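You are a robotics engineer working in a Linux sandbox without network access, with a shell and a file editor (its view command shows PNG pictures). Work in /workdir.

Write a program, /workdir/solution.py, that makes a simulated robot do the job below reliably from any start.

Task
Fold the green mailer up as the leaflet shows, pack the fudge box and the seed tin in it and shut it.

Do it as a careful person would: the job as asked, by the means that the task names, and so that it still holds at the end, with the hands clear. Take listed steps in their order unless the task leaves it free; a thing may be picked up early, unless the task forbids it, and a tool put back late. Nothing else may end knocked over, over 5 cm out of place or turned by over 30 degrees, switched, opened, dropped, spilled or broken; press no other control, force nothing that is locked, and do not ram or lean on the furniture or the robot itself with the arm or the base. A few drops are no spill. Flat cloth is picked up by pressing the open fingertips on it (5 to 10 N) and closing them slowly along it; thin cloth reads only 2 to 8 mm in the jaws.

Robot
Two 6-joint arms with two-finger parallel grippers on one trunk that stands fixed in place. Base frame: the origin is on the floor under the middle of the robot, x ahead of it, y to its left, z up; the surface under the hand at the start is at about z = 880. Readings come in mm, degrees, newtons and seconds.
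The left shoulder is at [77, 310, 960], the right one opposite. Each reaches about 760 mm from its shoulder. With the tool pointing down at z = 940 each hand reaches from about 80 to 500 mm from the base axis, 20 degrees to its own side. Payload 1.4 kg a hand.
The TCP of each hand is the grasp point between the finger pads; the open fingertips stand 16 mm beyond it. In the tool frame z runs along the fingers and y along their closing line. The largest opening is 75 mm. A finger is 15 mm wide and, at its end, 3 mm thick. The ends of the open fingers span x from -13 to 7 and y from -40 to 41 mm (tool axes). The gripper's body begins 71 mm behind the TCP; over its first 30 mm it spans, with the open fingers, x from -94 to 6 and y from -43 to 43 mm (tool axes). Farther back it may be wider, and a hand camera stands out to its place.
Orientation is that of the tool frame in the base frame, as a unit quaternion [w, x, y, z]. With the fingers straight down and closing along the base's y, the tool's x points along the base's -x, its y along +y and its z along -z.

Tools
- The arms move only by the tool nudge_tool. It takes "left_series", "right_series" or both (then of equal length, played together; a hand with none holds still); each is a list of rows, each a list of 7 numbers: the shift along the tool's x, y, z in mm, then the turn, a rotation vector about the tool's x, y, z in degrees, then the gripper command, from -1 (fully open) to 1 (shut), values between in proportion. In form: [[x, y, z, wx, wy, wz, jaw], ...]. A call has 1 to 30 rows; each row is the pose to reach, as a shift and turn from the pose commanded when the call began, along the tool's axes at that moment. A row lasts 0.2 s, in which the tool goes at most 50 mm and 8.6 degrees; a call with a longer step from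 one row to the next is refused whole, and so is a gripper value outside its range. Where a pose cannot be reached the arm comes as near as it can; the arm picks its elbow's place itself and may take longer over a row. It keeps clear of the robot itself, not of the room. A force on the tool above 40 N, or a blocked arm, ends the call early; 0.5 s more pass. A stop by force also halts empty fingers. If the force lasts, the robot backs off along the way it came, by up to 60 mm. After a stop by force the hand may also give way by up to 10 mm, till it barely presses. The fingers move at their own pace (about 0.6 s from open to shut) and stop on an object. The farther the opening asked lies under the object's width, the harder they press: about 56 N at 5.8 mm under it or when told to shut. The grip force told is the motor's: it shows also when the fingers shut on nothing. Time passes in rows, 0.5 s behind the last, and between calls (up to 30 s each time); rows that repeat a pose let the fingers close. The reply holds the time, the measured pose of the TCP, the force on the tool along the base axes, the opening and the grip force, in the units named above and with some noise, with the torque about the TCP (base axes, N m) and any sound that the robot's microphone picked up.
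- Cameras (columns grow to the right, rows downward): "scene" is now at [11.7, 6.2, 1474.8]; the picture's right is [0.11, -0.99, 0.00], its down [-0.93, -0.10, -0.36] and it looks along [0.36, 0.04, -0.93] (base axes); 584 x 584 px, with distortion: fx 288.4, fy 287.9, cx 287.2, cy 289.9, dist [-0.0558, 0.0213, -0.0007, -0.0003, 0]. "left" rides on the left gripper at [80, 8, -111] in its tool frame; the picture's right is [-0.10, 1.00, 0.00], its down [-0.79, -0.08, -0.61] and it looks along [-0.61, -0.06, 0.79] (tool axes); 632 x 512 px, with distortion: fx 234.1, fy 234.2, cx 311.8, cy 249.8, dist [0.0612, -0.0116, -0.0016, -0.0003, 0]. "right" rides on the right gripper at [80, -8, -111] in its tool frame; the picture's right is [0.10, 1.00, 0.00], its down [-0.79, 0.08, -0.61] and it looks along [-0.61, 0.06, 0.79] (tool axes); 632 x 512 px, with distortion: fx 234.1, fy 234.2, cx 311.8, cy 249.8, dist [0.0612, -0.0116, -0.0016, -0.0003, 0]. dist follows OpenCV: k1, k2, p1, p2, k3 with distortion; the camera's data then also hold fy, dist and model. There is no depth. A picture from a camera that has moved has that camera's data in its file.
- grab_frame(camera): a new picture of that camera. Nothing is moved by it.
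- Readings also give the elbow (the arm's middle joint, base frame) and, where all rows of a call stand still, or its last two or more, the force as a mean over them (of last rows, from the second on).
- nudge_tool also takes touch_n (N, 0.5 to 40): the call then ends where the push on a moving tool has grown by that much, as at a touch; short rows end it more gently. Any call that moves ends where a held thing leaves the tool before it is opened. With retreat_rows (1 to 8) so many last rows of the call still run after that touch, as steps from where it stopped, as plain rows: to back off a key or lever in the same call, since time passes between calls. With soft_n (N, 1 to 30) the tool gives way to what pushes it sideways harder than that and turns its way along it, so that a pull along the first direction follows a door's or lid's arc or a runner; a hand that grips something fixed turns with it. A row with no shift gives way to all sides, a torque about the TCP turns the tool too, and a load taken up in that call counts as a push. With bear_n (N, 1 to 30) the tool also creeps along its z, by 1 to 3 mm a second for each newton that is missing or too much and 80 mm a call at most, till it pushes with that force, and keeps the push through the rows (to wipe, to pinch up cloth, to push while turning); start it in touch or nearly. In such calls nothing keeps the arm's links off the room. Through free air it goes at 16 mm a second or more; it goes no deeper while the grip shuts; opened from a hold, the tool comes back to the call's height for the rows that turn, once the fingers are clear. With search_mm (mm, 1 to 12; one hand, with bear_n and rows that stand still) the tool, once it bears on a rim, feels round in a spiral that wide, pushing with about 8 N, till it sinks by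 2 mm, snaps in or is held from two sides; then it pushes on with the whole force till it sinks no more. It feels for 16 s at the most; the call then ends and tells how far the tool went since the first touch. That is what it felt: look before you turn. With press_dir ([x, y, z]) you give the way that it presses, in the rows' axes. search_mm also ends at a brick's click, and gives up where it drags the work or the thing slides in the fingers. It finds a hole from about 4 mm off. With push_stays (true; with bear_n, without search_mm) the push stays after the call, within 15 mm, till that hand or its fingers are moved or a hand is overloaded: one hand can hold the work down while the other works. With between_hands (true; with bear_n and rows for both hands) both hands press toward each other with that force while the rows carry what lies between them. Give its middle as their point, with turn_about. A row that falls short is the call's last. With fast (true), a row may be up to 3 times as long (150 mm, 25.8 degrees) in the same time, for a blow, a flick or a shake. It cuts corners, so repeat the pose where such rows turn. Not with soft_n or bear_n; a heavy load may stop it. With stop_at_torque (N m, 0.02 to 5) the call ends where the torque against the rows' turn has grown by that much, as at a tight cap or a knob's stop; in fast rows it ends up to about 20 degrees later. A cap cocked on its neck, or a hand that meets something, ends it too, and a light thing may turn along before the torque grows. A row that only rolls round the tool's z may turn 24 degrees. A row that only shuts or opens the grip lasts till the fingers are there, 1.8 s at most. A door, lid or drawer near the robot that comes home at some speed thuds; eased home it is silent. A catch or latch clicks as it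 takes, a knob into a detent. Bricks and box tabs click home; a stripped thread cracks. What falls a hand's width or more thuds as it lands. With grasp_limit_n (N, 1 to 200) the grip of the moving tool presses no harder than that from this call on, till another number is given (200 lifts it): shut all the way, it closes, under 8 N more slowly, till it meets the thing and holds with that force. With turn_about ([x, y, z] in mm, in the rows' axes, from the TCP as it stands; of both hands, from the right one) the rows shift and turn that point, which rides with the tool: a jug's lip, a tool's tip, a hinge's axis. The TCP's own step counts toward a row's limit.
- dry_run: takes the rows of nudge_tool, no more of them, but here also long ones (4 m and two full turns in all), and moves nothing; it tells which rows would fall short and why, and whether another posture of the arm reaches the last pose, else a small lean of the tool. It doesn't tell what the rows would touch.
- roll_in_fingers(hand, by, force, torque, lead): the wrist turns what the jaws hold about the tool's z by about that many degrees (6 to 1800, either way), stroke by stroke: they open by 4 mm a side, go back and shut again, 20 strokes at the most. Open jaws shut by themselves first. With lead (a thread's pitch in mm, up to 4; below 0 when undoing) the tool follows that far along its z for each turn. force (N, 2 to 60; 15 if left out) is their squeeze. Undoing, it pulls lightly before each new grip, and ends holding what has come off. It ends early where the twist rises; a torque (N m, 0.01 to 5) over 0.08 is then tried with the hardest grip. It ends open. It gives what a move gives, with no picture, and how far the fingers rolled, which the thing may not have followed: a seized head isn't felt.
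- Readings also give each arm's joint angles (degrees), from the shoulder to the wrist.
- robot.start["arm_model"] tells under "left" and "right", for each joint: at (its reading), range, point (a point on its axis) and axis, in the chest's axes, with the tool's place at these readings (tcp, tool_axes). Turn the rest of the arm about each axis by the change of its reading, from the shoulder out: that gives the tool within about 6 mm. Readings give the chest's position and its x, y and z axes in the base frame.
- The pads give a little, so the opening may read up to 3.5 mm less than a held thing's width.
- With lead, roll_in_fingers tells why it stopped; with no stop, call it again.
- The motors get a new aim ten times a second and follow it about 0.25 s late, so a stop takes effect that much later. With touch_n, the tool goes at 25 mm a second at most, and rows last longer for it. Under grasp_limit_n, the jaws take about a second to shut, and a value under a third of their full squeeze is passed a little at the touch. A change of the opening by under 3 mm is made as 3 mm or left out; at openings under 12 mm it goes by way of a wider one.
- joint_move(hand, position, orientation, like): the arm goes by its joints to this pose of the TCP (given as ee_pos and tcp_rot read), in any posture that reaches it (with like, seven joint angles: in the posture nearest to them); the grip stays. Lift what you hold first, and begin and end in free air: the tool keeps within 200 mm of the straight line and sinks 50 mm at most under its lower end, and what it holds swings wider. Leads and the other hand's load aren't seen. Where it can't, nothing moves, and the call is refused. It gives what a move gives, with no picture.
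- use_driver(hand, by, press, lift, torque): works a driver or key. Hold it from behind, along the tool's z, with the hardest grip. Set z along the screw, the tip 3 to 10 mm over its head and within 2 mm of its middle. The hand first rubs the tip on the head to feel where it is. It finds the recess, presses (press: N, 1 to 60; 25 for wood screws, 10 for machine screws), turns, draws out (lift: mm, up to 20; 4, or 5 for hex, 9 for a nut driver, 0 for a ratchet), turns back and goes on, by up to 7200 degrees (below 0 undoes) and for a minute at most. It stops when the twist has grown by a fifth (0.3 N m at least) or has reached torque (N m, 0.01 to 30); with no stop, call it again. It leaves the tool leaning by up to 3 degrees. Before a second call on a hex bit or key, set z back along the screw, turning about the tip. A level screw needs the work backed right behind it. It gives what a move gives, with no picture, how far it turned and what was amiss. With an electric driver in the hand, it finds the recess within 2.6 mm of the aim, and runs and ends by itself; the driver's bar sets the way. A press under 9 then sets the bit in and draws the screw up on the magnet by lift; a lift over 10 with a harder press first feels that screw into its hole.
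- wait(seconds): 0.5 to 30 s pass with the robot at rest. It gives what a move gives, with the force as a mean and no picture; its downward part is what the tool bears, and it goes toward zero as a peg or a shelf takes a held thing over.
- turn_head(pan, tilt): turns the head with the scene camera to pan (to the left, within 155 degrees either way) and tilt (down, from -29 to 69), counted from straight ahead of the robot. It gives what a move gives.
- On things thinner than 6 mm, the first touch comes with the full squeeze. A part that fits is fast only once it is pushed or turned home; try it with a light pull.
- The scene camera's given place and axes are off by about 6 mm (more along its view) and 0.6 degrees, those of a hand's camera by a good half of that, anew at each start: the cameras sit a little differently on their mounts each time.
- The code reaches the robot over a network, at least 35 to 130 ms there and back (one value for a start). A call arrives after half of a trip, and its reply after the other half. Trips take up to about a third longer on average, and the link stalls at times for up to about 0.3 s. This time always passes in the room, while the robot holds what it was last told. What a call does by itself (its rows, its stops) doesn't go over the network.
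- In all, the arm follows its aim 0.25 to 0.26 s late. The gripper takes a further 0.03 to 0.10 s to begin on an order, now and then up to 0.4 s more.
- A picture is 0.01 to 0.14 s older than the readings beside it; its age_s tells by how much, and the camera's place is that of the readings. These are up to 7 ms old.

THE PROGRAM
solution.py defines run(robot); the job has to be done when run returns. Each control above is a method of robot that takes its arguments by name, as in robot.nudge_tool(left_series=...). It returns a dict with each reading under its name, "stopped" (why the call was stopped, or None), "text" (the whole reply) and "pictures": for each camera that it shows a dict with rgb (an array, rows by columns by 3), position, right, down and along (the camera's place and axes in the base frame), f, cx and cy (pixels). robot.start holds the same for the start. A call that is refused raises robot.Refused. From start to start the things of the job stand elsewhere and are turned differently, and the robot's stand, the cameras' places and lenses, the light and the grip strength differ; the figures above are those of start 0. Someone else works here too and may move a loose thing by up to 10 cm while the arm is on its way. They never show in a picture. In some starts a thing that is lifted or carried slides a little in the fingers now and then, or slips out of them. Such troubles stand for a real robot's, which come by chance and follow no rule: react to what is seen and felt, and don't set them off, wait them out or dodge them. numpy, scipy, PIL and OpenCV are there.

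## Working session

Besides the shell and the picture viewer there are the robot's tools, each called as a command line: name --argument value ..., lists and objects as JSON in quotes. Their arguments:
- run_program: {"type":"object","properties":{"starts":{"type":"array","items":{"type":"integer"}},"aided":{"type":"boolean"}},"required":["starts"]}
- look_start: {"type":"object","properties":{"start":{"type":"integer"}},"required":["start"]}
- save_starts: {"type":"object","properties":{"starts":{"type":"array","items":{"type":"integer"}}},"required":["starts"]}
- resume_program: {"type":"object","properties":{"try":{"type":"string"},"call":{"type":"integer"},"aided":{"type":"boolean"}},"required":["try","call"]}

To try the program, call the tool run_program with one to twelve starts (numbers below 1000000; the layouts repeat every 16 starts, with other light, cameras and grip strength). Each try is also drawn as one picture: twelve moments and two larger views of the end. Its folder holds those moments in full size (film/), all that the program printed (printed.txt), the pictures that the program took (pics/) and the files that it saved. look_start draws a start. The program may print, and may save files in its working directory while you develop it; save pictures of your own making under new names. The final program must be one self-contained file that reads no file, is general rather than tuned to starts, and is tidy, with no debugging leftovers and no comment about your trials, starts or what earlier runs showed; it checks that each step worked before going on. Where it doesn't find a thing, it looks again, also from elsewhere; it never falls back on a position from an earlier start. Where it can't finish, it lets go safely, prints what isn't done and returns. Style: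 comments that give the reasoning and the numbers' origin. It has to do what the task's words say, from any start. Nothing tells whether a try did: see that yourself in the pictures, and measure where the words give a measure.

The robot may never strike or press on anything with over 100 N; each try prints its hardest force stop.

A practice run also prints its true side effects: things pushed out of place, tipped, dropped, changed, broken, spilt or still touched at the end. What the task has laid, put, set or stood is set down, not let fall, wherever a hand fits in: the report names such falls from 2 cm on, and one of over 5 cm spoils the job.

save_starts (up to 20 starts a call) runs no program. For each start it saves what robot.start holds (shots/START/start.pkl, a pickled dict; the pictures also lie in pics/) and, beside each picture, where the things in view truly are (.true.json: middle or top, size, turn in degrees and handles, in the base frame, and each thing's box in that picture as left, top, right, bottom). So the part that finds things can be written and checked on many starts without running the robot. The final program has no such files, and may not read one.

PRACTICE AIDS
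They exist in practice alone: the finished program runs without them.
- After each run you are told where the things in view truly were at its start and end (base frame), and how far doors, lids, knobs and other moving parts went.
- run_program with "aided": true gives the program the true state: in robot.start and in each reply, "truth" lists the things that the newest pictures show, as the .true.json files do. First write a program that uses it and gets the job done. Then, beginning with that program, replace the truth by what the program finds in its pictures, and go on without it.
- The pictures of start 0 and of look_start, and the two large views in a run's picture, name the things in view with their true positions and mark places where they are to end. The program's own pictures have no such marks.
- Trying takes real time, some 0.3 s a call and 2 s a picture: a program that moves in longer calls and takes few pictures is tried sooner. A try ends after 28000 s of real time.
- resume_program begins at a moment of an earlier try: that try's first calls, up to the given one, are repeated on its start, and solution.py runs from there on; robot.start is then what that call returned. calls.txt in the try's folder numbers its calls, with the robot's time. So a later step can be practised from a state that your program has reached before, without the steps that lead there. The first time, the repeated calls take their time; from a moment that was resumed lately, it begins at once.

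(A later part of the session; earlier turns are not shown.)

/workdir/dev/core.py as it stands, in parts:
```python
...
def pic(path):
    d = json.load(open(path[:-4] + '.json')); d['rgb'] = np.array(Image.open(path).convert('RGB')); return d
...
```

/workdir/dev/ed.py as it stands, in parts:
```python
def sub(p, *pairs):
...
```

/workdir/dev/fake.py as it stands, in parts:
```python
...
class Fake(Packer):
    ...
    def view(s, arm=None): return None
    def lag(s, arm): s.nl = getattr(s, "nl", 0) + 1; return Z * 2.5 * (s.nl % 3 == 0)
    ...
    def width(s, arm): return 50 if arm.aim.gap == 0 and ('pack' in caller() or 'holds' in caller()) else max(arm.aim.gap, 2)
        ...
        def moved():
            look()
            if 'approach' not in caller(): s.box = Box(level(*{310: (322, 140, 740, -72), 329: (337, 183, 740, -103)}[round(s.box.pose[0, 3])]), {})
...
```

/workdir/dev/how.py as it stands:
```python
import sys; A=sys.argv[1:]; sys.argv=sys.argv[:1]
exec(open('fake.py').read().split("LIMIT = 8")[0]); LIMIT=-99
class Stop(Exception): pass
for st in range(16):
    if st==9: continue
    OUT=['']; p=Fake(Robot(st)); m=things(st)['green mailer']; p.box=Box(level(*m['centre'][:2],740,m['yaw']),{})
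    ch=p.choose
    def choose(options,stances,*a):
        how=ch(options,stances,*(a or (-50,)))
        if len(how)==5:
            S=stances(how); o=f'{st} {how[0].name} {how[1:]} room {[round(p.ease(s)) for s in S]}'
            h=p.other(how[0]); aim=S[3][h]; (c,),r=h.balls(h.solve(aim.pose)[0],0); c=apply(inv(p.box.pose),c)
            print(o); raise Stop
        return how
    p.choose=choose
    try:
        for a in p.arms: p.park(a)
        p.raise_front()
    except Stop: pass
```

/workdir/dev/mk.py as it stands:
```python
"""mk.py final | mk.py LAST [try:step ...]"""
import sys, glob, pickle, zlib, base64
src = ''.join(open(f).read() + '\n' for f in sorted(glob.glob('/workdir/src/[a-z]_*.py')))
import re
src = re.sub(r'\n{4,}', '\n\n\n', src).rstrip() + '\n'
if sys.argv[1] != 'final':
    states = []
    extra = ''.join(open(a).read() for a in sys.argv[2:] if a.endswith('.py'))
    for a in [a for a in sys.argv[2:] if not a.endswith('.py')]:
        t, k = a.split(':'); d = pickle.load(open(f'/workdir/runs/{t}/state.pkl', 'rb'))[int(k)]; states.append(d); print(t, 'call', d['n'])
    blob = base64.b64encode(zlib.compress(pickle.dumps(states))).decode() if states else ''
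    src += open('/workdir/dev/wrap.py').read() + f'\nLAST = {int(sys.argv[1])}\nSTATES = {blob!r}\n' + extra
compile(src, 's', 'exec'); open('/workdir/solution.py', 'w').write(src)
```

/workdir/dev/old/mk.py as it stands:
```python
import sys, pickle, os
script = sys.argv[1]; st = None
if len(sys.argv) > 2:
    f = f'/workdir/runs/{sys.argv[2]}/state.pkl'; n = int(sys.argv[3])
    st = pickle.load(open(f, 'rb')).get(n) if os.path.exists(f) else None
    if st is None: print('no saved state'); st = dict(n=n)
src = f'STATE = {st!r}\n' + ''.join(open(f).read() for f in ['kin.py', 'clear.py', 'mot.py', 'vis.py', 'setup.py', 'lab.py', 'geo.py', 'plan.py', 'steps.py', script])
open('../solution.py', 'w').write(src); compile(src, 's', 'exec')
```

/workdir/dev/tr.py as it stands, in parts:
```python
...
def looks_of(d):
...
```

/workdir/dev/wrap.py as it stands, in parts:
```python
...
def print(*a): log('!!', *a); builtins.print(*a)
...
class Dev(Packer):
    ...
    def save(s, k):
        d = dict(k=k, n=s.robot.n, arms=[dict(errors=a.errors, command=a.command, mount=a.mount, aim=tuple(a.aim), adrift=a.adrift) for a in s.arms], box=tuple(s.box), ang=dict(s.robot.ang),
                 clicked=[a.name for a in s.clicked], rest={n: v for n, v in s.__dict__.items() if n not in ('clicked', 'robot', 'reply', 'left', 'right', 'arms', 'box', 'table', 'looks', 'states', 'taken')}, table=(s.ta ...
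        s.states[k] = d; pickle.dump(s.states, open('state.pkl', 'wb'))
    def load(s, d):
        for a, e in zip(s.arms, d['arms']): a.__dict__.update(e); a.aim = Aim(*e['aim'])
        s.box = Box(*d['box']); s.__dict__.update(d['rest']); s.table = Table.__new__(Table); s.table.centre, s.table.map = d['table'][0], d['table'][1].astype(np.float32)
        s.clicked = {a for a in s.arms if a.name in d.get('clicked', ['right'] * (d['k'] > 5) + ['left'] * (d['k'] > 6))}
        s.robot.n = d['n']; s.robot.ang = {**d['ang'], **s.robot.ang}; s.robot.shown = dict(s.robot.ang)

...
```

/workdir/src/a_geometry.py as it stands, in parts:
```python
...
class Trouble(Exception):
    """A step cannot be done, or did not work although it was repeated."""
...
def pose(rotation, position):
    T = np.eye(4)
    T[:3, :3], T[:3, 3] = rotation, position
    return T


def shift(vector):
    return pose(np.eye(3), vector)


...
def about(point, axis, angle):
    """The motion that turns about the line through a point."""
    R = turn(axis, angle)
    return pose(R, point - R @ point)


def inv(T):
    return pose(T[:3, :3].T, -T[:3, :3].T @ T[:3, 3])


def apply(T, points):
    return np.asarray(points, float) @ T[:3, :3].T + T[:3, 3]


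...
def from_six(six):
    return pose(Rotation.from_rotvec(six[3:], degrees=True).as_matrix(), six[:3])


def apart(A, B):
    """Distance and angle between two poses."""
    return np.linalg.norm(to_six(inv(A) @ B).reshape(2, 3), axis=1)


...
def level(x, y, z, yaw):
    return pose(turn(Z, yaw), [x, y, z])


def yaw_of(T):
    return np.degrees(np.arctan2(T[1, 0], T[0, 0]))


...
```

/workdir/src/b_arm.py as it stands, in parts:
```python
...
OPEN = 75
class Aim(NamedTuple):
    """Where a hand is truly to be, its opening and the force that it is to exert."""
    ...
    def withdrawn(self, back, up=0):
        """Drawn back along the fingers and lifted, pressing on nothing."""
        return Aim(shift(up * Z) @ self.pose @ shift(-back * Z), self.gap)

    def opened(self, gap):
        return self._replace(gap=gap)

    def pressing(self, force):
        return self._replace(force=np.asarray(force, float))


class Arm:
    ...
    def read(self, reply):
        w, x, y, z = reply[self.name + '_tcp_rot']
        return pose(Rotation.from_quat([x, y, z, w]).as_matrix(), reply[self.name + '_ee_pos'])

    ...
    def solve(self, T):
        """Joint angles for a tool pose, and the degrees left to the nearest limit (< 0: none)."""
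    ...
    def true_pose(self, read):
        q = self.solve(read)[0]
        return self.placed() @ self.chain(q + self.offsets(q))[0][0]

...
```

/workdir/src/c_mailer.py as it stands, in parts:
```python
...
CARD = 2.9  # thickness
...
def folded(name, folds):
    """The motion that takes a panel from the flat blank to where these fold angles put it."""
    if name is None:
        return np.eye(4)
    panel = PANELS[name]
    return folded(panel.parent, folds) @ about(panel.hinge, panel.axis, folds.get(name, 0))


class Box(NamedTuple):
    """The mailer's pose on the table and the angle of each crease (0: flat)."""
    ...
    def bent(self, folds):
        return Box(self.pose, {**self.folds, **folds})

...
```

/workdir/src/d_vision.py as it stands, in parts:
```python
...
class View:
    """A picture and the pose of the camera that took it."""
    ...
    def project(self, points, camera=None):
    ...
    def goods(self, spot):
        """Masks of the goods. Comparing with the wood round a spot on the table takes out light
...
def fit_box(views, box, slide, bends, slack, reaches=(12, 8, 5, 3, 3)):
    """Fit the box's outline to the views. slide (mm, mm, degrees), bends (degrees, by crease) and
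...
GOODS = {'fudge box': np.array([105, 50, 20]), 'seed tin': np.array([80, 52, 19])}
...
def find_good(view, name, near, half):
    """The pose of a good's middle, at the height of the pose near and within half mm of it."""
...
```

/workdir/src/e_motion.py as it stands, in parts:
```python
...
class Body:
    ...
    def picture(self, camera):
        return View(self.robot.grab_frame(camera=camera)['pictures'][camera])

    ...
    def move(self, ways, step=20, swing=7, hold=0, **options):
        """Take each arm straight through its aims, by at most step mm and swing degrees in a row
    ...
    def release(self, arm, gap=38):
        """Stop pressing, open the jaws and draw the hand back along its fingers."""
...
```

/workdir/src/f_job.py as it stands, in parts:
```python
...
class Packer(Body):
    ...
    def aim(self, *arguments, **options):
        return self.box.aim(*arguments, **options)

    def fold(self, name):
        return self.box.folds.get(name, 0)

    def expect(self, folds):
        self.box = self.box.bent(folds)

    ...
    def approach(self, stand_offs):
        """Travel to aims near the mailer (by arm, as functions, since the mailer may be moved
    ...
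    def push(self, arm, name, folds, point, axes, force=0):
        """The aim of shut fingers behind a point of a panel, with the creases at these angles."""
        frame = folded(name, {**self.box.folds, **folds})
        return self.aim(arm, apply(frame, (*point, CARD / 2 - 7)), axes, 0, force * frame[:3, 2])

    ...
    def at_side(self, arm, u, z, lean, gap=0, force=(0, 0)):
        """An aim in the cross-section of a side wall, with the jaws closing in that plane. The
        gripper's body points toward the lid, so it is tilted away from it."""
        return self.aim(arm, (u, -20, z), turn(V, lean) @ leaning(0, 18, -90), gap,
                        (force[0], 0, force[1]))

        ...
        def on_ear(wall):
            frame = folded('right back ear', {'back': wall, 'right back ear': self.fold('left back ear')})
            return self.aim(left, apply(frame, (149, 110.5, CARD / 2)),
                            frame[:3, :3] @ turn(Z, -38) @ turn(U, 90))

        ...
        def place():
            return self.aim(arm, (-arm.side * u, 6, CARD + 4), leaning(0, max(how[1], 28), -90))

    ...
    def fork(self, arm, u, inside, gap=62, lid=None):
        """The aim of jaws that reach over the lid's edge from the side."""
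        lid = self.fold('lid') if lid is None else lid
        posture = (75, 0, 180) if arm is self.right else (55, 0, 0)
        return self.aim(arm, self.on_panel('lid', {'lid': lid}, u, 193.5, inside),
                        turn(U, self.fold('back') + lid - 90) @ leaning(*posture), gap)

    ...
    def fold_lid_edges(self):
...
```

```bash
cd /workdir/dev; export OMP_NUM_THREADS=1 OPENBLAS_NUM_THREADS=1; cat > ip.py <<'E'
"""is_packed regression: score of the goods lying in the tray, from the scene camera"""
exec(open('tr.py').read().split("if __name__")[0])
def cases(d):
    d=os.path.basename(d)
    if not os.path.exists(f'/workdir/runs/{d}/looks.pkl'): return []
    L=pickle.load(open(f'/workdir/runs/{d}/looks.pkl','rb')); out=[]
    fs=sorted(glob.glob(f'/workdir/runs/{d}/pics/*scene.png'))
    for l in L:
        if l['where'] not in('stand_back','step') or not l.get('things') or not l['M'] or l['truth'].get('lid',0)>8 or l['truth'].get('flap',0)>20: continue
        n=l['views'][0][0][0]; f=[f for f in fs if n-3<=int(os.path.basename(f)[:3])<=n]
        box=Box(*l['out'])
        for name,t in l['things'].items():
            if t and f and np.abs(apply(inv(box.pose),t['centre'])[:2]).max()<70: out.append((d,n,f[-1],l['views'][0][1],box.pose,name,t))
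    return out
def one(c):
    d,n,f,P,B,name,t=c; v=View(pic(f)); v.pose=P
    S=[]; g=globals(); old=g['search']
    def spy(*a): r=old(*a); S.append(r[0]); return r
    g['search']=spy
    near=B@shift((CARD+GOODS[name][2]/2)*Z); good=find_good(v,name,near,60); g['search']=old
    return d,n,name,round(S[-1],2),None if good is None else (good[:2,3]-t['centre'][:2]).round(0), apply(inv(B),t['centre']).round(0), (t['yaw']-yaw_of(B)+180)%180-90, t['tilt'],f
C=[c for d in sorted(glob.glob('/workdir/runs/07[6-9]_*')+glob.glob('/workdir/runs/0[89]?_*')) for c in cases(d)]
with Pool(2) as p: R=p.map(one,C)
for name in GOODS:
    r=sorted([x for x in R if x[2]==name],key=lambda x:x[3]); print(name,len(r),[x[3] for x in r][::4])
    for x in r[:6]: print('  ',*x)
E
python3 ip.py
```

```text
fudge box 43 [-0.2, -0.2, -0.19, -0.19, 0.08, 0.18, 0.24, 0.35, 0.75, 0.83, 0.9]
   077_start50 295 fudge box -0.2 None [-32.  10.  12.] -0.1370420708013853 0 /workdir/runs/077_start50/pics/294_scene.png
   077_start51 280 fudge box -0.2 None [-31.   5.  14.] -0.18899261083038255 0 /workdir/runs/077_start51/pics/280_scene.png
   077_start52 299 fudge box -0.2 None [-32.   1.  13.] 0.5888700360616212 0 /workdir/runs/077_start52/pics/298_scene.png
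   077_start53 263 fudge box -0.2 None [-34.   3.  14.] 0.20300896205191066 0 /workdir/runs/077_start53/pics/261_scene.png
   077_start62 281 fudge box -0.2 None [-32.   2.  15.] 0.638252616459738 0 /workdir/runs/077_start62/pics/279_scene.png
   078_start58 252 fudge box -0.2 None [-34.   4.  13.] 0.15986846378569908 0 /workdir/runs/078_start58/pics/251_scene.png
seed tin 27 [-0.16, -0.16, -0.15, -0.15, -0.14, 0.79, 0.9]
   076_start37 274 seed tin -0.16 None [38.  6. 12.] -0.2673319776267249 0 /workdir/runs/076_start37/pics/271_scene.png
   076_start38 262 seed tin -0.16 None [40.  7. 12.] -0.346601377853176 0 /workdir/runs/076_start38/pics/261_scene.png
   077_start51 301 seed tin -0.16 None [35.  6. 13.] 0.8613275768121298 0 /workdir/runs/077_start51/pics/299_scene.png
   077_start51 315 seed tin -0.16 None [36.  5. 13.] 0.5580105404851139 0 /workdir/runs/077_start51/pics/313_scene.png
   077_start52 320 seed tin -0.16 None [39.  3. 12.] -0.5134861817963952 0 /workdir/runs/077_start52/pics/317_scene.png
   077_start54 278 seed tin -0.16 None [41.  7. 13.] -0.16166463024251243 0 /workdir/runs/077_start54/pics/277_scene.png
```

```bash
cd /workdir/runs/078_start71; cat pics/245_scene.json; echo; ls pics/*.png | xargs -n1 basename | tr '\n' ' ' | cut -c1-1500; echo; grep -v nudge calls.txt | awk '{printf "%s:%s ", $1, $4}' | sed 's/grab_frame/g/g' | cut -c1-1200; cat ../../dev/core.py
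```

```text
{"position": [11.8, 6.0, 1474.7], "right": [0.1032, -0.9947, 0.0], "down": [-0.9271, -0.0962, -0.3624], "along": [0.3604, 0.0374, -0.932], "f": 246.0, "cx": 287.2, "cy": 289.9, "fy": 245.6, "dist": [-0.0558, 0.0213, -0.0007, -0.0003, 0], "model": "radial", "age_s": 0.018}
000_left.png 000_right.png 000_scene.png 006_scene.png 008_left.png 011_left.png 013_left.png 015_left.png 018_left.png 022_right.png 024_right.png 026_right.png 029_right.png 031_right.png 034_scene.png 038_scene.png 039_left.png 040_right.png 074_scene.png 075_left.png 076_right.png 078_scene.png 079_left.png 080_right.png 088_scene.png 089_left.png 090_right.png 099_scene.png 100_left.png 101_right.png 105_scene.png 106_left.png 107_right.png 117_scene.png 118_left.png 119_right.png 121_scene.png 122_left.png 123_right.png 128_scene.png 129_left.png 130_right.png 139_scene.png 140_left.png 141_right.png 143_scene.png 144_left.png 145_right.png 149_scene.png 150_left.png 151_right.png 160_scene.png 161_left.png 162_right.png 164_scene.png 165_left.png 166_right.png 170_scene.png 171_left.png 172_right.png 179_scene.png 180_left.png 181_right.png 184_scene.png 185_left.png 186_right.png 198_scene.png 199_left.png 200_right.png 202_scene.png 203_left.png 204_right.png 208_scene.png 209_left.png 210_right.png 214_scene.png 215_left.png 216_right.png 218_scene.png 219_left.png 220_right.png 225_scene.png 226_left.png 227_right.png 239_scene.png 240_left.png 241_right.png 242_scene.png 245_scene.png 246_left.png 247_right.png 253_scene.png 254_left.png 255_right.png 257_right.png 264_scene.png 265_left.png 266_right.png 272_scene.png 273_left.png 274_right.png 275_scene.png 277_right.png 279_scene.png 282_scene.png 283_left.png 284_right.png 290_scene.png 291_left.png 292_right.

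2:joint_move 4:joint_move 5:g 7:g 9:g 11:g 13:g 15:g 18:g 20:g 22:g 24:g 26:g 28:g 31:g 32:g 33:g 60:g 61:g 62:g 64:g 65:g 66:g 73:g 74:g 75:g 82:g 83:g 84:g 87:g 88:g 89:g 97:g 98:g 99:g 101:g 102:g 103:g 108:g 109:g 110:g 118:g 119:g 120:g 122:g 123:g 124:g 128:g 129:g 130:g 138:g 139:g 140:g 142:g 143:g 144:g 148:g 149:g 150:g 157:g 158:g 159:g 162:g 163:g 164:g 175:g 176:g 177:g 179:g 180:g 181:g 185:g 186:g 187:g 191:g 192:g 193:g 195:g 196:g 197:g 202:g 203:g 204:g 215:g 216:g 217:g 218:g 221:g 222:g 223:g 229:g 230:g 231:g 233:g 239:g 240:g 241:g 247:g 248:g 249:g 250:g 252:g 254:g 257:g 258:g 259:g 265:g 266:g 267:g 273:g 274:g 275:g 276:g 277:g 280:g 281:g 282:g 288:g 289:g 290:g 292:g 298:g 299:g 300:g 306:g 307:g 308:g 309:g 312:g 313:g 314:g 320:g 321:g 322:g 324:g 325:g 326:g 329:g 330:g 331:g 337:g 338:g 339:g 360:g 361:g 362:g 365:g 366:g 367:g 379:g 380:g 381:g 
import glob, json, pickle, time, os
from PIL import Image
for f in sorted(glob.glob('/workdir/src/[a-z]_*.py')): exec(compile(open(f).read(), f, 'exec'))
np.set_printoptions(precision=1, suppress=True, linewidth=220)
def pic(path):
    d = json.load(open(path[:-4] + '.json')); d['rgb'] = np.array(Image.open(path).convert('RGB')); return d
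def start_of(st): return pickle.load(open(f'/workdir/shots/{st}/start.pkl', 'rb'))
NAMES = {'front wall': 'front', 'back wall': 'back', 'lid': 'lid', 'tuck flap': 'flap'}
for w in ('left', 'right'):
    NAMES.update({f'{w} {k}': f'{w} {k}' for k in ('front ear', 'back ear', 'outer wall', 'wall top', 'inner wall')}); NAMES[f'{w} lid wing'] = f'{w} wing'
def overlay(view, box, path=None):
    im = cv2.resize(view.rgb.astype(np.uint8), None, fx=2, fy=2, interpolation=cv2.INTER_CUBIC)
    for F, p in zip(box.frames(), PANELS.values()):
        cv2.polylines(im, [np.round((view.project(apply(F, p.rim)) * 2 + .5) * 8).astype(np.int32)], True, (255, 255, 255), 1, cv2.LINE_AA, 3)
    for q in view.outline(box, 3)[2]: cv2.circle(im, tuple(np.round(q * 2 + .5).astype(int).tolist()), 2, (255, 0, 255), -1)
    if path: Image.fromarray(im).save(path)
    return im
```

```bash
cd /workdir/dev; export OMP_NUM_THREADS=1 OPENBLAS_NUM_THREADS=1; python3 - <<'E'
s=open('ip.py').read()
s=s.replace("L=pickle.load(open(f'/workdir/runs/{d}/looks.pkl','rb')); out=[]","out=[]\n    try: L=looks_of(d)\n    except Exception as e: print(d,'skip'); return []")
s=s.replace("n=l['views'][0][0][0]; f=[f for f in fs if n-3<=int(os.path.basename(f)[:3])<=n]","n=l['views'][0][0][0]; f=l['files'][:1]")
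open('ip.py','w').write(s)
E
python3 ip.py
```

```text
fudge box 90 [-0.2, 0.5, 0.66, 0.69, 0.72, 0.78, 0.8, 0.83, 0.85, 0.86, 0.86, 0.87, 0.89, 0.89, 0.9, 0.91, 0.91, 0.92, 0.92, 0.92, 0.93, 0.93, 0.94]
   077_start48 326 fudge box -0.2 None [-33.   3.  13.] 0.5171285098267617 0 /workdir/runs/077_start48/pics/350_scene.png
   077_start51 455 fudge box -0.2 None [-34.   1.  14.] 1.8378012970525788 0 /workdir/runs/077_start51/pics/485_scene.png
   077_start56 166 fudge box -0.18 None [58. 68. 19.] 68.96058050871994 0 /workdir/runs/077_start56/pics/190_scene.png
   078_start71 247 fudge box 0.49 None [-32.   1.  14.] 0.7075541211551126 0 /workdir/runs/078_start71/pics/272_scene.png
   078_start71 273 fudge box 0.5 [ 0. -0.] [-32.   1.  14.] 0.6415375540631771 0 /workdir/runs/078_start71/pics/298_scene.png
   078_start71 288 fudge box 0.54 [-0. -0.] [-32.   2.  14.] 0.4251579097395961 0 /workdir/runs/078_start71/pics/313_scene.png
seed tin 60 [-0.13, 0.78, 0.79, 0.8, 0.82, 0.83, 0.83, 0.84, 0.85, 0.85, 0.86, 0.87, 0.9, 0.91, 0.91]
   077_start56 166 seed tin -0.13 None [ 15. -27.  18.] 59.96058050871994 0 /workdir/runs/077_start56/pics/190_scene.png
   077_start56 179 seed tin 0.22 None [ 60. -24.  18.] 85.3035311105858 0 /workdir/runs/077_start56/pics/204_scene.png
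   076_start35 290 seed tin 0.76 [-1. -2.] [37.  5. 12.] 0.7420244352021825 0 /workdir/runs/076_start35/pics/315_scene.png
   076_start33 272 seed tin 0.78 [4. 0.] [43.  4. 13.] -0.8164038026282583 0 /workdir/runs/076_start33/pics/296_scene.png
   076_start38 262 seed tin 0.78 [-0. -2.] [40.  7. 12.] -0.346601377853176 0 /workdir/runs/076_start38/pics/285_scene.png
   076_start40 279 seed tin 0.78 [ 1. -3.] [40. 12. 12.] -1.170720406912352 0 /workdir/runs/076_start40/pics/303_scene.png
```

```bash
cd /workdir/dev; export OMP_NUM_THREADS=1 OPENBLAS_NUM_THREADS=1; cat >> ip.py <<'E'
r=sorted([(x,c) for x,c in zip(R,C) if x[2]=='fudge box' and x[3]>0.3],key=lambda x:x[0][3]); ims=[]; done=set()
for x,c in r:
    if x[0] in done: continue
    done.add(x[0]); d,n,f,P,B,name,t=c; v=View(pic(f)); v.pose=P; m=v.goods(B[:3,3])[name]; cx,cy=v.project(np.array(t['centre'])).astype(int)
    a=v.rgb[cy-40:cy+40,cx-40:cx+40].astype(np.uint8); b=np.repeat(m[cy-40:cy+40,cx-40:cx+40,None],3,2).astype(np.uint8)*255
    ims.append(cv2.resize(np.vstack([a,b]),None,fx=3,fy=3,interpolation=cv2.INTER_NEAREST)); print(x[:4])
    if len(ims)==6: break
Image.fromarray(np.hstack(ims)).save('/tmp/v.png')
E
python3 ip.py | tail -6
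```

```text
('078_start71', 247, 'fudge box', 0.49)
('077_start62', 405, 'fudge box', 0.66)
('077_start50', 368, 'fudge box', 0.72)
('077_start51', 468, 'fudge box', 0.75)
('078_start78', 337, 'fudge box', 0.76)
('076_start45', 259, 'fudge box', 0.8)
```

View /tmp/v.png

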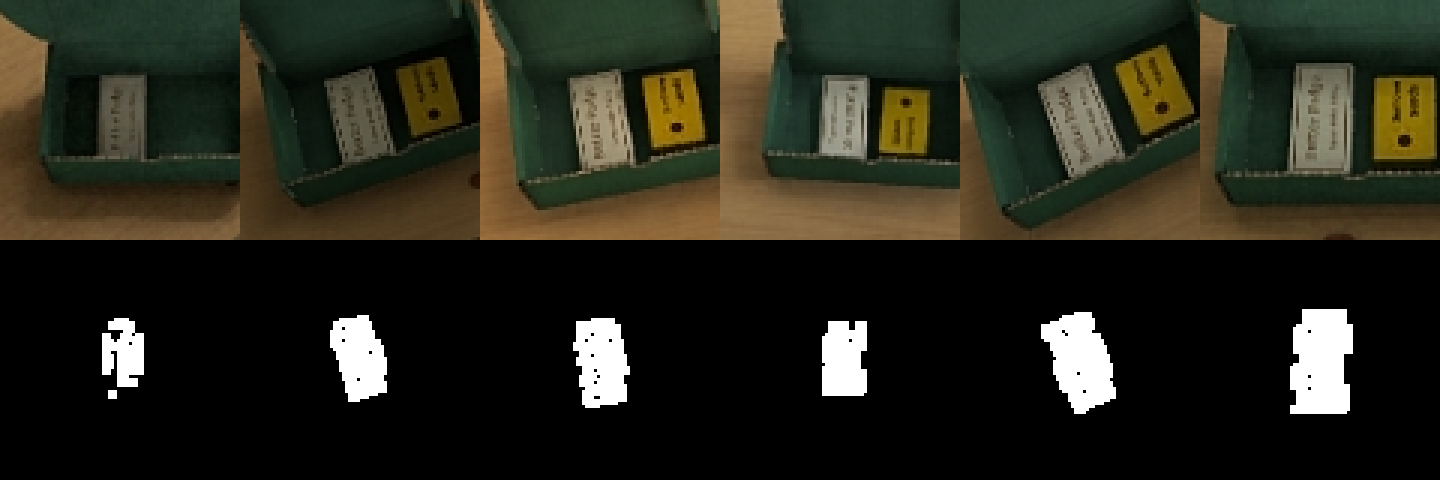

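```bash
cd /workdir/dev; cat ed.py; for d in ../runs/07[6-8]_*; do [ -f $d/log.txt ] && grep -h 'roll_over' $d/log.txt | grep -E 'w(3[6-9]|4[0-9])\.' | grep -oE ' d\[[^]]*\]' ; done | tr -d 'd[]' | awk '{print int(sqrt($1*$1+$2*$2+$3*$3))}' | sort -n | uniq -c | tr '\n' ';'; awk 'length>100 {print FILENAME": "FNR": "length}' ../src/*.py
```

```text
def sub(p, *pairs):
    p = '/workdir/src/' + {'a': 'a_geometry', 'b': 'b_arm', 'c': 'c_mailer', 'd': 'd_vision', 'e': 'e_motion', 'f': 'f_job'}[p] + '.py' if len(p) == 1 else p
    s = open(p).read()
    for a, b in zip(pairs[::2], pairs[1::2]):
        if isinstance(a, tuple):
            assert s.count(a[0]) == 1, (a[0], s.count(a[0]))
            i = s.index(a[0]); j = s.index(a[1], i); s = s[:i] + b + s[j:]
        else:
            assert s.count(a) == 1, (a, s.count(a)); s = s.replace(a, b)
    open(p, 'w').write(s)
      1 1;      6 2;     13 3;     17 4;     16 5;      6 6;      2 7;      1 35;      1 38;      2 39;../src/b_arm.py: 117: 101
../src/d_vision.py: 206: 105
../src/e_motion.py: 194: 103
../src/f_job.py: 58: 103
../src/f_job.py: 187: 105
../src/f_job.py: 280: 103
../src/f_job.py: 336: 102
../src/f_job.py: 522: 103
../src/f_job.py: 540: 106
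../src/f_job.py: 598: 102
../src/f_job.py: 657: 101
../src/f_job.py: 738: 101
../src/f_job.py: 756: 101
../src/f_job.py: 763: 103
../src/f_job.py: 780: 106
../src/f_job.py: 784: 103
../src/f_job.py: 837: 106
```

```bash
cd /workdir/dev; export OMP_NUM_THREADS=1 OPENBLAS_NUM_THREADS=1; cat > e_.py <<'E'
from ed import sub
sub('b', """        return self.true_pose(read_camera @ inv(self.mount)) @ self.mount @ from_six(self.errors[9:])
""", """        tool = self.true_pose(read_camera @ inv(self.mount))
        return tool @ self.mount @ from_six(self.errors[9:])
""")
sub('d', """        if trial.folds.get('base', 0) < 3:
            return fit_box(views, trial.bent({'base': 0}), (8, 8, 3), {**bends, 'base': 0}, (1, 0.15))[0]
        return fit_box(views, trial, (8, 8, 3), bends, (1, 0.15))[0]
""", """        lying = {'base': 0} if trial.folds.get('base', 0) < 3 else {}
        return fit_box(views, trial.bent(lying), (8, 8, 3), {**bends, **lying}, (1, 0.15))[0]
""",
"def goods(self, spot):", "def goods(self, spot, light=1):",
"""        grey board is bluer and darker. The tin is yellower and, but for glare, less bluish.\"\"\"""",
"""        grey board is bluer and darker. The tin is yellower and, but for glare, less bluish.
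        light is the least share of the table's light that falls on them.\"\"\"""",
"(red > 0.42 * bluish), np.ones((3, 3)))", "(red > 0.42 * light * bluish), np.ones((3, 3)))",
"def find_good(view, name, near, half):", "def find_good(view, name, near, half, light=1):",
"view.goods(near[:3, 3])[name]", "view.goods(near[:3, 3], light)[name]")
sub('e', """        loose = Aim(arm.aim.pose, min(max(gap, arm.aim.gap, self.width(arm) + 12 * (arm.aim.gap == 0)),
                                      OPEN))
""", """        # Folded card that the jaws have squeezed springs apart as they open.
        gap = max(gap, arm.aim.gap or self.width(arm) + 24)
        loose = Aim(arm.aim.pose, min(gap, OPEN))
""")
sub('f', """        aims.sort(key=lambda aim: abs(arm.solve(aim.pose)[0][5] - arm.solve(arm.aim.pose)[0][5]) // 60)
""", """        roll = arm.solve(arm.aim.pose)[0][5]
        aims.sort(key=lambda aim: abs(arm.solve(aim.pose)[0][5] - roll) // 60)
""",
"""        for _ in range(5):
            if done():""", """        for _ in range(7):
            if done():""", "in five goes", "in seven goes",
"""        changes = product(range(-50, 51, 10), range(-40, 141, 10), range(-20, 21, 5))
        # A mm toward or away from the robot, or a degree, costs more reach than a mm sideways.
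        for dx, dy, angle in sorted(changes, key=lambda d: np.linalg.norm(np.multiply(d, (2.5, 1, 12)))):
""", """        changes = np.array([*product(range(-50, 51, 10), range(-40, 141, 10), range(-20, 21, 5))])
        # A mm toward or away from the robot, or a degree, costs more reach than a mm sideways.
        for dx, dy, angle in sorted(changes, key=lambda d: np.linalg.norm(d * [2.5, 1, 12])):
""",
"""        motion = about([-108 * arm.side, 0, 0], V, -roll * arm.side) @ about([0, -66.5, 1.5], U, pitch)
""", """        motion = (about([-108 * arm.side, 0, 0], V, -roll * arm.side)
                  @ about([0, -66.5, 1.5], U, pitch))
""",
"""        how = self.choose([(arm, u, posture, pitch, held) for pitch, posture, u, arm, held in product(
            (6, 14), [(28, 180), (40, 180), (14, 0)], (40, 85), self.arms[::-1],
            product((40, 35, 44), (0, -10, 20)))], stances, -8)
""", """        options = product((6, 14), [(28, 180), (40, 180), (14, 0)], (40, 85), self.arms[::-1],
                          product((40, 35, 44), (0, -10, 20)))
        how = self.choose([(arm, u, posture, pitch, held)
                           for pitch, posture, u, arm, held in options], stances, -8)
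""",
"""            # Yawed by 3 degrees, the finger meets the edge with its lowest corner.
""", """            # Yawed by 3 degrees, the finger meets the edge with its lowest corner. The jaws close
            # to keep off the other hand, but not so far that the wall could jam between them.
""", "[OPEN, 22]", "[OPEN, 29]",
"""        # Bent by 33 degrees, the back crease keeps about 5, which hold the edge 17 mm up.
        top = 33 - np.clip(self.fold('back') - 2, 0, 10)
""", """        # Bent by 35 degrees, the back crease keeps about 6, which hold the edge 20 mm up.
        top = 35 - np.clip(self.fold('back') - 5, 0, 10)
""",
"self.fold('front') > 70", "self.fold('front') > 78",
"""        clicks = self.clicks
        for go in range(4):""", """        # When all goes well, the hand stays within 7 mm of its aim.
        if np.linalg.norm(self.lag(arm)) > 15:
            raise Trouble('the side does not roll over')
        clicks = self.clicks
        for go in range(4):""",
"""                self.move({arm: [self.at_side(arm, 105, 8, 0, 30), self.at_side(arm, 105, 25, 0, 30)]},
""", """                self.move({arm: [self.at_side(arm, 105, z, 0, 30) for z in (8, 25)]},
""",
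"""            frame = folded('right back ear', {'back': wall, 'right back ear': self.fold('left back ear')})
""", """            folds = {'back': wall, 'right back ear': self.fold('left back ear')}
            frame = folded('right back ear', folds)  # aims are written for the right hand
""",
"""        self.release(left)
        self.approach({left: lambda: on_ear(self.fold('back')).withdrawn(55).opened(35)})
""", """        # While the left hand changes its grip, only friction on the table holds the mailer against
        # the side's spring. That takes some 4 N on the ears, which hold the hand 6 mm up.
        for _ in range(3):
            if self.lag(right)[2] < 6:
                self.move({right: [right.aim.moved(shift(-3 * Z))]})
        before = self.box.pose
        self.release(left)
        self.approach({left: lambda: on_ear(self.fold('back')).withdrawn(55).opened(35)})
        if apart(before, self.box.pose)[0] > 15:
            raise Trouble('the mailer has slid away')
""",
"""            return shift((self.box.pose[2, 3] + board + GOODS[name][2] / 2 - place[2, 3]) * Z) @ place
""", """            return level(*place[:2, 3], self.box.pose[2, 3] + board + GOODS[name][2] / 2,
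                         yaw_of(place))
""",
"""        # The tray stands well away from the goods: at most as far as the right hand reaches into it.
""", """        # The tray stands well away from the goods, but so that the right hand reaches into it.
""",
"""        good = find_good(self.view(), name, near, 60)
""", """        good = find_good(self.view(), name, near, 60, light=0.6)  # the lid shades it
""",
"""            self.move({left: [push], right: [held.pressing(-push.force * [1, 1, 0] * (angle < 90))]})
""", """            bracing = held.pressing(-push.force * [1, 1, 0] * (angle < 90))
            self.move({left: [push], right: [bracing]})
""",
"""        self.move({arm: [self.fork(arm, *at) for at in ((140, -48), (130, -10), (100, 8))]}, step=18)
""", """        self.move({arm: [self.fork(arm, *at) for at in ((140, -48), (130, -10), (100, 8))]},
                  step=18)
""",
"""        self.move({arm: [self.fork(arm, *at) for at in [(68, 2)] * 3 + [(110, 8), (160, 0)]]}, step=16)
""", """        self.move({arm: [self.fork(arm, *at) for at in [(68, 2)] * 3 + [(110, 8), (160, 0)]]},
                  step=16)
""",
('        most = self.choose((55, 50, 45, 40)', "        self.expect({'lid': rest})"),
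"""        most = self.choose((55, 50, 45, 40), lambda lid: [{right: holding(lid)}], 0, 1)
        rest = 0.6 * most - 6
        self.move({right: [holding(lid) for lid in np.linspace(self.fold('lid'), most, 7)[1:]]},
                  hold=6)
        self.move({right: [holding(lid) for lid in np.linspace(most, rest, 4)[1:]]})
""",
"""    def fold_lid_edges(self):
        left, right = self.left, self.right
""", """    def fold_lid_edges(self):
        left, right = self.left, self.right

        def holding(lid):
            return self.fork(right, 68, 2, 0, lid)

""",
"""        for way, force in ([(52, 85)], 2), ([(55, 97), (57, 109)], 4), ([(66, 109)], 4), ([(73, 108)], 3):
""", """        for force, *way in ((2, (52, 85)), (4, (55, 97), (57, 109)), (4, (66, 109)),
                            (3, (73, 108))):
""")
E
python3 e_.py && awk 'length>100 {print FILENAME": "FNR": "length}' ../src/*.py; sed -i 's/good=find_good(v,name,near,60)/good=find_good(v,name,near,60,0.6)/' ip.py; python3 ip.py | head -16 | cut -c1-150; python3 how.py
```

```text
fudge box 90 [-0.2, -0.17, 0.81, 0.85, 0.86, 0.87, 0.9, 0.9, 0.91, 0.91, 0.92, 0.92, 0.92, 0.93, 0.93, 0.93, 0.94, 0.94, 0.94, 0.94, 0.95, 0.95, 0.95]
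   077_start48 339 fudge box -0.2 None [-33.   3.  13.] -0.1766428501922519 0 /workdir/runs/077_start48/pics/363_scene.png
   077_start51 455 fudge box -0.2 None [-34.   1.  14.] 1.8378012970525788 0 /workdir/runs/077_start51/pics/485_scene.png
   077_start51 505 fudge box -0.2 None [-34.  -1.  14.] 2.077090097605833 0 /workdir/runs/077_start51/pics/535_scene.png
   077_start56 166 fudge box -0.18 None [58. 68. 19.] 68.96058050871994 0 /workdir/runs/077_start56/pics/190_scene.png
   077_start48 326 fudge box -0.17 None [-33.   3.  13.] 0.5171285098267617 0 /workdir/runs/077_start48/pics/350_scene.png
   078_start71 306 fudge box 0.75 [2. 2.] [-32.   1.  14.] 0.3159505473934132 0 /workdir/runs/078_start71/pics/331_scene.png
seed tin 60 [-0.13, 0.78, 0.79, 0.8, 0.82, 0.82, 0.83, 0.84, 0.85, 0.85, 0.86, 0.87, 0.9, 0.91, 0.91]
   077_start56 166 seed tin -0.13 None [ 15. -27.  18.] 59.96058050871994 0 /workdir/runs/077_start56/pics/190_scene.png
   077_start56 179 seed tin 0.22 None [ 60. -24.  18.] 85.3035311105858 0 /workdir/runs/077_start56/pics/204_scene.png
   076_start35 290 seed tin 0.76 [-1. -2.] [37.  5. 12.] 0.7420244352021825 0 /workdir/runs/076_start35/pics/315_scene.png
   077_start48 339 seed tin 0.77 [ 0. -4.] [37. 21. 12.] -3.176642850192252 0 /workdir/runs/077_start48/pics/363_scene.png
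   076_start33 272 seed tin 0.78 [4. 0.] [43.  4. 13.] -0.8164038026282583 0 /workdir/runs/076_start33/pics/296_scene.png
   076_start38 262 seed tin 0.78 [-0. -2.] [40.  7. 12.] -0.346601377853176 0 /workdir/runs/076_start38/pics/285_scene.png
('078_start71', 306, 'fudge box', 0.75)
('077_start62', 405, 'fudge box', 0.81)
0 right (40, (40, 180), 6, (35, 20)) room [10, 22, 23, 19, 11]
1 right (85, (40, 180), 6, (35, 20)) room [10, 17, 17, 12, 12]
2 right (40, (14, 0), 14, (40, 0)) room [17, 15, 15, 11, 11]
3 right (40, (28, 180), 6, (40, 20)) room [18, 17, 17, 13, 16]
4 right (85, (14, 0), 14, (40, 0)) room [2, 6, 6, 2, 4]
5 right (85, (40, 180), 6, (40, 20)) room [17, 17, 17, 10, 14]
6 left (40, (14, 0), 6, (35, 0)) room [2, 16, 16, 5, 14]
7 right (85, (40, 180), 6, (35, 20)) room [10, 22, 22, 11, 11]
8 left (40, (14, 0), 6, (35, 0)) room [5, 18, 17, 1, 15]
10 left (85, (14, 0), 6, (35, 0)) room [3, 16, 16, 5, 14]
11 left (40, (14, 0), 6, (40, 0)) room [7, 6, 6, 2, 4]
12 right (40, (40, 180), 6, (35, 20)) room [12, 22, 22, 13, 15]
13 right (85, (40, 180), 6, (40, 0)) room [-8, 9, 9, -5, 5]
14 left (40, (40, 180), 6, (35, 20)) room [9, 21, 22, 9, 13]
15 right (85, (40, 180), 6, (35, 20)) room [9, 22, 23, 11, 11]
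```

```bash
cd /workdir/dev; export OMP_NUM_THREADS=1 OPENBLAS_NUM_THREADS=1; cp ../src/f_job.py /tmp/f_new.py; sed -i 's/\[OPEN, 29\]/[OPEN, 22]/' ../src/f_job.py; python3 how.py; cp /tmp/f_new.py ../src/f_job.py
```

```text
0 right (40, (40, 180), 6, (35, 20)) room [10, 27, 24, 19, 11]
1 right (85, (40, 180), 6, (35, 20)) room [10, 17, 17, 12, 12]
2 right (40, (14, 0), 14, (40, 0)) room [17, 15, 15, 11, 11]
3 right (40, (28, 180), 6, (40, 20)) room [18, 17, 17, 13, 16]
4 right (85, (14, 0), 14, (40, 0)) room [2, 6, 6, 2, 4]
5 right (85, (40, 180), 6, (40, 20)) room [17, 17, 17, 10, 14]
6 left (40, (14, 0), 6, (35, 0)) room [3, 16, 16, 5, 14]
7 right (85, (40, 180), 6, (35, 20)) room [10, 27, 23, 11, 11]
8 left (40, (14, 0), 6, (35, 0)) room [6, 18, 18, 1, 15]
10 left (85, (14, 0), 6, (35, 0)) room [3, 17, 17, 5, 14]
11 left (40, (14, 0), 6, (40, 0)) room [7, 6, 6, 2, 4]
12 right (40, (40, 180), 6, (35, 20)) room [12, 22, 22, 13, 15]
13 right (85, (40, 180), 6, (40, 0)) room [-7, 9, 9, -5, 5]
14 left (40, (40, 180), 6, (35, 20)) room [9, 22, 22, 9, 13]
15 right (85, (40, 180), 6, (35, 20)) room [10, 25, 24, 11, 11]
```

```bash
cd /workdir/dev; export OMP_NUM_THREADS=1 OPENBLAS_NUM_THREADS=1; timeout 570 python3 fake.py 0 4 7 13 2>&1 | tail -20; python3 mk.py final; rm -rf old/src_079; cp -r ../src old/src_079; wc ../solution.py
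```

```text
#### 0   site1 [360. 130.] -90   site1 [375. 130.] -90   site1 [390. 130.] -90   site1 [372. 100.] -82   site1 [372.  40.] -90  t=384 cpu=16
#### 4   site1 [360. 130.] -90   site1 [375. 130.] -90   site1 [390. 130.] -90   site1 [372. 100.] -82   site1 [372.  40.] -90  t=384 cpu=16
#### 7   site1 [360. 170.] -85   site1 [360. 160.] -86   site1 [375. 150.] -88   site1 [390. 140.] -89   site1 [390. 130.] -90   site1 [372. 100.] -82   site1 [372.  40.] -90  t=385 cpu=15
   raise_back:419 {'lplate': -2}
   set_down:672<pack:704 {'rplate': 1}
#### 13   site1 [360. 150.] -88   site1 [375. 150.] -88   site1 [390. 150.] -88   site1 [390. 130.] -90   site1 [372. 100.] -82   site1 [372.  40.] -90  t=383 cpu=15
   raise_front:374 {'ljoint': 0}
   raise_front:375 {'arms': 1}
   raise_front:379 {'arms': -9}
   raise_front:381 {'arms': -3}
   raise_front:389 {'arms': 1}
 1824 11755 94003 ../solution.py
```

run_program --starts '[100,101,102,103,104,105,106,107,108,109,110,111]' --aided false

```text
start 100: the program ran to its end; ended at 526 s after 345 calls; force stops 0; side effects: none; picture: runs/079_start100/film.png
truly, at the start (base frame, mm): green mailer middle [484.0, 166.0, 741.0], turned -62.0 degrees; fudge box middle [507.0, -293.0, 759.0], turned 24.0 degrees; green mailer inside top [487.0, 168.0, 743.0], turned -62.0 degrees; seed tin middle [543.0, -386.0, 758.0], turned 17.0 degrees; green mailer left inner wall middle [385.0, 353.0, 741.0], turned to 0.0 degrees (shut 90.0, open 0.0); green mailer left wall top middle [401.0, 322.0, 741.0], turned to 0.0 degrees (shut 90.0, open 0.0); green mailer left outer wall middle [418.0, 290.0, 741.0], turned to 0.0 degrees (shut 90.0, open 0.0); coffee bean beaker middle [440.0, -700.0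, 920.0], turned 90.0 degrees; green mailer left back ear middle [507.0, 331.0, 741.0], turned to 0.0 degrees (shut 90.0, open 0.0); green mailer left front ear middle [335.0, 239.0, 741.0], turned to -0.0 degrees (shut 90.0, open 0.0); green mailer left lid wing middle [602.0, 365.0, 741.0], turned to 0.0 degrees (shut 90.0, open 0.0); sponge middle [585.0, -605.0, 896.0]; gift board middle [525.0, -340.0, 744.0], turned 21.0 degrees; green mailer back wall middle [572.0, 212.0, 741.0], turned to -0.0 degrees (shut 90.0, open 0.0); green mailer front wall middle [397.0, 120.0, 741.0], turned to 0.0 degrees (shut 90.0, open 0.0); green mailer lid middle [658.0, 257.0, 741.0], turned to 0.0 degrees (shut 90.0, open 0.0)
truly, at the end (base frame, mm): green mailer left wall top middle [387.0, 158.0, 807.0], turned to 81.0 degrees (shut 90.0, open 0.0); green mailer right wall top middle [367.0, -51.0, 807.0], turned to 81.4 degrees (shut 90.0, open 0.0); green mailer left outer wall middle [387.0, 162.0, 774.0], turned to 89.6 degrees (shut 90.0, open 0.0); green mailer left inner wall middle [386.0, 155.0, 776.0], turned to 98.3 degrees (shut 90.0, open 0.0); green mailer right outer wall middle [366.0, -54.0, 774.0], turned to 89.6 degrees (shut 90.0, open 0.0); green mailer right inner wall middle [367.0, -47.0, 775.0], turned to 97.9 degrees (shut 90.0, open 0.0); green mailer right lid wing middle [368.0, -37.0, 780.0], turned to 103.2 degrees (shut 90.0, open 0.0); green mailer lid middle [377.0, 54.0, 804.0], turned to 90.9 degrees (shut 90.0, open 0.0); green mailer front wall middle [310.0, 60.0, 774.0], turned to 89.2 degrees (shut 90.0, open 0.0); green mailer tuck flap middle [313.0, 60.0, 773.0], turned to 88.7 degrees (shut 90.0, open 0.0); green mailer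 back wall middle [442.0, 48.0, 774.0], turned to 91.2 degrees (shut 90.0, open 0.0); gift board middle [525.0, -340.0, 744.0], turned 21.0 degrees
truly, parts that move: green mailer left inner wall turns from 90 (shut) to 0 (open) degrees: 0 at the start, 0 to 109.9 on the way, 98.3 at the end; green mailer left wall top turns from 90 (shut) to 0 (open) degrees: 0 at the start, 0 to 99.1 on the way, 81 at the end; green mailer left outer wall turns from 90 (shut) to 0 (open) degrees: 0 at the start, 0 to 90.4 on the way, 89.6 at the end; green mailer left back ear turns from 90 (shut) to 0 (open) degrees: 0 at the start, -1.3 to 159.2 on the way, 89.6 at the end; green mailer left front ear turns from 90 (shut) to 0 (open) degrees: -0 at the start, -66.8 to 172 on the way, 89.6 at the end; green mailer left lid wing turns from 90 (shut) to 0 (open) degrees: 0 at the start, -26.9 to 172 on the way, 99.6 at the end; green mailer back wall turns from 90 (shut) to 0 (open) degrees: -0 at the start, -0 to 91.2 on the way, 91.2 at the end; green mailer front wall turns from 90 (shut) to 0 (open) degrees: 0 at the start, 0 to 157.7 on the way, 89.2 at the end

start 101: the program ran to its end; ended at 522 s after 357 calls; force stops 0; side effects: none; picture: runs/079_start101/film.png
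truly, at the start (base frame, mm): green mailer middle [310.0, 138.0, 741.0], turned -79.0 degrees; fudge box middle [300.0, -295.0, 759.0], turned 153.0 degrees; green mailer inside top [314.0, 138.0, 743.0], turned -79.0 degrees; seed tin middle [350.0, -209.0, 758.0], turned 146.0 degrees; gift board middle [325.0, -252.0, 744.0], turned 150.0 degrees; green mailer right inner wall middle [352.0, -70.0, 741.0], turned to 0.0 degrees (shut 90.0, open 0.0); green mailer front wall middle [213.0, 118.0, 741.0], turned to 0.0 degrees (shut 90.0, open 0.0); green mailer right wall top middle [345.0, -36.0, 741.0], turned to 0.0 degrees (shut 90.0, open 0.0); green mailer right front ear middle [241.0, -14.0, 741.0], turned to -0.0 degrees (shut 90.0, open 0.0); green mailer right outer wall middle [338.0, -1.0, 741.0], turned to 0.0 degrees (shut 90.0, open 0.0); green mailer back wall middle [407.0, 157.0, 741.0], turned to -0.0 degrees (shut 90.0, open 0.0); green mailer right back ear middle [433.0, 25.0, 741.0], turned to 0.0 degrees (shut 90.0, open 0.0); green mailer left front ear middle [187.0, 250.0, 741.0], turned to -0.0 degrees (shut 90.0, open 0.0); green mailer left outer wall middle [282.0, 276.0, 741.0], turned to 0.0 degrees (shut 90.0, open 0.0); green mailer left wall top middle [275.0, 311.0, 741.0], turned to 0.0 degrees (shut 90.0, open 0.0); green mailer left back ear middle [379.0, 289.0, 741.0], turned to 0.0 degrees (shut 90.0, open 0.0)
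truly, at the end (base frame, mm): green mailer middle [378.0, 53.0, 741.0], turned -96.0 degrees; green mailer left wall top middle [389.0, 157.0, 807.0], turned to 80.7 degrees (shut 90.0, open 0.0); green mailer right wall top middle [367.0, -52.0, 807.0], turned to 82.0 degrees (shut 90.0, open 0.0); green mailer left outer wall middle [390.0, 161.0, 774.0], turned to 89.6 degrees (shut 90.0, open 0.0); green mailer right outer wall middle [367.0, -55.0, 774.0], turned to 89.6 degrees (shut 90.0, open 0.0); green mailer left inner wall middle [389.0, 153.0, 776.0], turned to 98.6 degrees (shut 90.0, open 0.0); green mailer right inner wall middle [368.0, -48.0, 775.0], turned to 97.3 degrees (shut 90.0, open 0.0); green mailer right lid wing middle [369.0, -38.0, 780.0], turned to 103.2 degrees (shut 90.0, open 0.0); gift board middle [325.0, -252.0, 744.0], turned 150.0 degrees; green mailer lid middle [379.0, 53.0, 804.0], turned to 90.9 degrees (shut 90.0, open 0.0); green mailer front wall middle [312.0, 60.0, 774.0], turned to 89.2 degrees (shut 90.0, open 0.0); green mailer tuck flap middle [315.0, 59.0, 773.0], turned to 88.7 degrees (shut 90.0, open 0.0); green mailer back wall middle [444.0, 46.0, 774.0], turned to 91.2 degrees (shut 90.0, open 0.0); sponge middle [535.0, -555.0, 896.0]; green mailer leaflet middle [832.0, -28.0, 873.0], turned -81.0 degrees
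truly, parts that move: green mailer right inner wall turns from 90 (shut) to 0 (open) degrees: 0 at the start, 0 to 109.3 on the way, 97.3 at the end; green mailer front wall turns from 90 (shut) to 0 (open) degrees: 0 at the start, 0 to 155.5 on the way, 89.2 at the end; green mailer right wall top turns from 90 (shut) to 0 (open) degrees: 0 at the start, -0.6 to 99.3 on the way, 82 at the end; green mailer right front ear turns from 90 (shut) to 0 (open) degrees: -0 at the start, -59.8 to 159.7 on the way, 89.6 at the end; green mailer right outer wall turns from 90 (shut) to 0 (open) degrees: 0 at the start, 0 to 90.4 on the way, 89.6 at the end; green mailer back wall turns from 90 (shut) to 0 (open) degrees: -0 at the start, -0 to 91.2 on the way, 91.2 at the end; green mailer right back ear turns from 90 (shut) to 0 (open) degrees: 0 at the start, -1.8 to 163 on the way, 89.6 at the end; green mailer left front ear turns from 90 (shut) to 0 (open) degrees: -0 at the start, -59.8 to 171.2 on the way, 89.6 at the end

start 102: the program ran to its end; ended at 499 s after 343 calls; force stops 0; side effects: none; picture: runs/079_start102/film.png
truly, at the start (base frame, mm): green mailer middle [430.0, 118.0, 741.0], turned -112.0 degrees; fudge box middle [493.0, -296.0, 759.0], turned -76.0 degrees; green mailer inside top [434.0, 117.0, 743.0], turned -112.0 degrees; seed tin middle [395.0, -315.0, 758.0], turned -83.0 degrees; coffee bean beaker middle [440.0, -700.0, 920.0], turned 90.0 degrees; green mailer right front ear middle [288.0, 31.0, 741.0], turned to -0.0 degrees (shut 90.0, open 0.0); green mailer front wall middle [339.0, 156.0, 741.0], turned to 0.0 degrees (shut 90.0, open 0.0); green mailer right outer wall middle [376.0, -12.0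, 741.0], turned to 0.0 degrees (shut 90.0, open 0.0); green mailer right wall top middle [363.0, -45.0, 741.0], turned to 0.0 degrees (shut 90.0, open 0.0); green mailer right inner wall middle [349.0, -78.0, 741.0], turned to 0.0 degrees (shut 90.0, open 0.0); green mailer right back ear middle [469.0, -44.0, 741.0], turned to 0.0 degrees (shut 90.0, open 0.0); green mailer back wall middle [522.0, 80.0, 741.0], turned to -0.0 degrees (shut 90.0, open 0.0); sponge middle [585.0, -605.0, 896.0]; green mailer left front ear middle [391.0, 280.0, 741.0], turned to -0.0 degrees (shut 90.0, open 0.0); green mailer left outer wall middle [484.0, 249.0, 741.0], turned to 0.0 degrees (shut 90.0, open 0.0); green mailer left wall top middle [498.0, 282.0, 741.0], turned to 0.0 degrees (shut 90.0, open 0.0)
truly, at the end (base frame, mm): green mailer middle [376.0, 50.0, 741.0], turned -97.0 degrees; green mailer left wall top middle [388.0, 155.0, 807.0], turned to 80.6 degrees (shut 90.0, open 0.0); green mailer right wall top middle [364.0, -54.0, 807.0], turned to 82.0 degrees (shut 90.0, open 0.0); green mailer left outer wall middle [389.0, 158.0, 774.0], turned to 89.7 degrees (shut 90.0, open 0.0); green mailer left inner wall middle [388.0, 151.0, 776.0], turned to 98.7 degrees (shut 90.0, open 0.0); green mailer right outer wall middle [363.0, -58.0, 774.0], turned to 89.6 degrees (shut 90.0, open 0.0); green mailer right inner wall middle [364.0, -50.0, 775.0], turned to 97.3 degrees (shut 90.0, open 0.0); green mailer right lid wing middle [365.0, -41.0, 780.0], turned to 103.2 degrees (shut 90.0, open 0.0); gift board middle [444.0, -305.0, 744.0], turned -79.0 degrees; green mailer lid middle [376.0, 50.0, 804.0], turned to 90.9 degrees (shut 90.0, open 0.0);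 green mailer front wall middle [309.0, 58.0, 774.0], turned to 89.2 degrees (shut 90.0, open 0.0); green mailer tuck flap middle [312.0, 58.0, 773.0], turned to 88.7 degrees (shut 90.0, open 0.0); green mailer back wall middle [441.0, 43.0, 774.0], turned to 91.2 degrees (shut 90.0, open 0.0)
truly, parts that move: green mailer right front ear turns from 90 (shut) to 0 (open) degrees: -0 at the start, -50 to 163.9 on the way, 89.6 at the end; green mailer front wall turns from 90 (shut) to 0 (open) degrees: 0 at the start, 0 to 152.6 on the way, 89.2 at the end; green mailer right outer wall turns from 90 (shut) to 0 (open) degrees: 0 at the start, -0.1 to 90.4 on the way, 89.6 at the end; green mailer right wall top turns from 90 (shut) to 0 (open) degrees: 0 at the start, -0.6 to 99.3 on the way, 82 at the end; green mailer right inner wall turns from 90 (shut) to 0 (open) degrees: 0 at the start, 0 to 107.7 on the way, 97.3 at the end; green mailer right back ear turns from 90 (shut) to 0 (open) degrees: 0 at the start, -1.3 to 160.6 on the way, 89.6 at the end; green mailer back wall turns from 90 (shut) to 0 (open) degrees: -0 at the start, -0 to 91.2 on the way, 91.2 at the end; green mailer left front ear turns from 90 (shut) to 0 (open) degrees: -0 at the start, -44.4 to 172 on the way, 89.6 at the end

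start 103: the program ran to its end; ended at 526 s after 343 calls; force stops 0; side effects: none; picture: runs/079_start103/film.png
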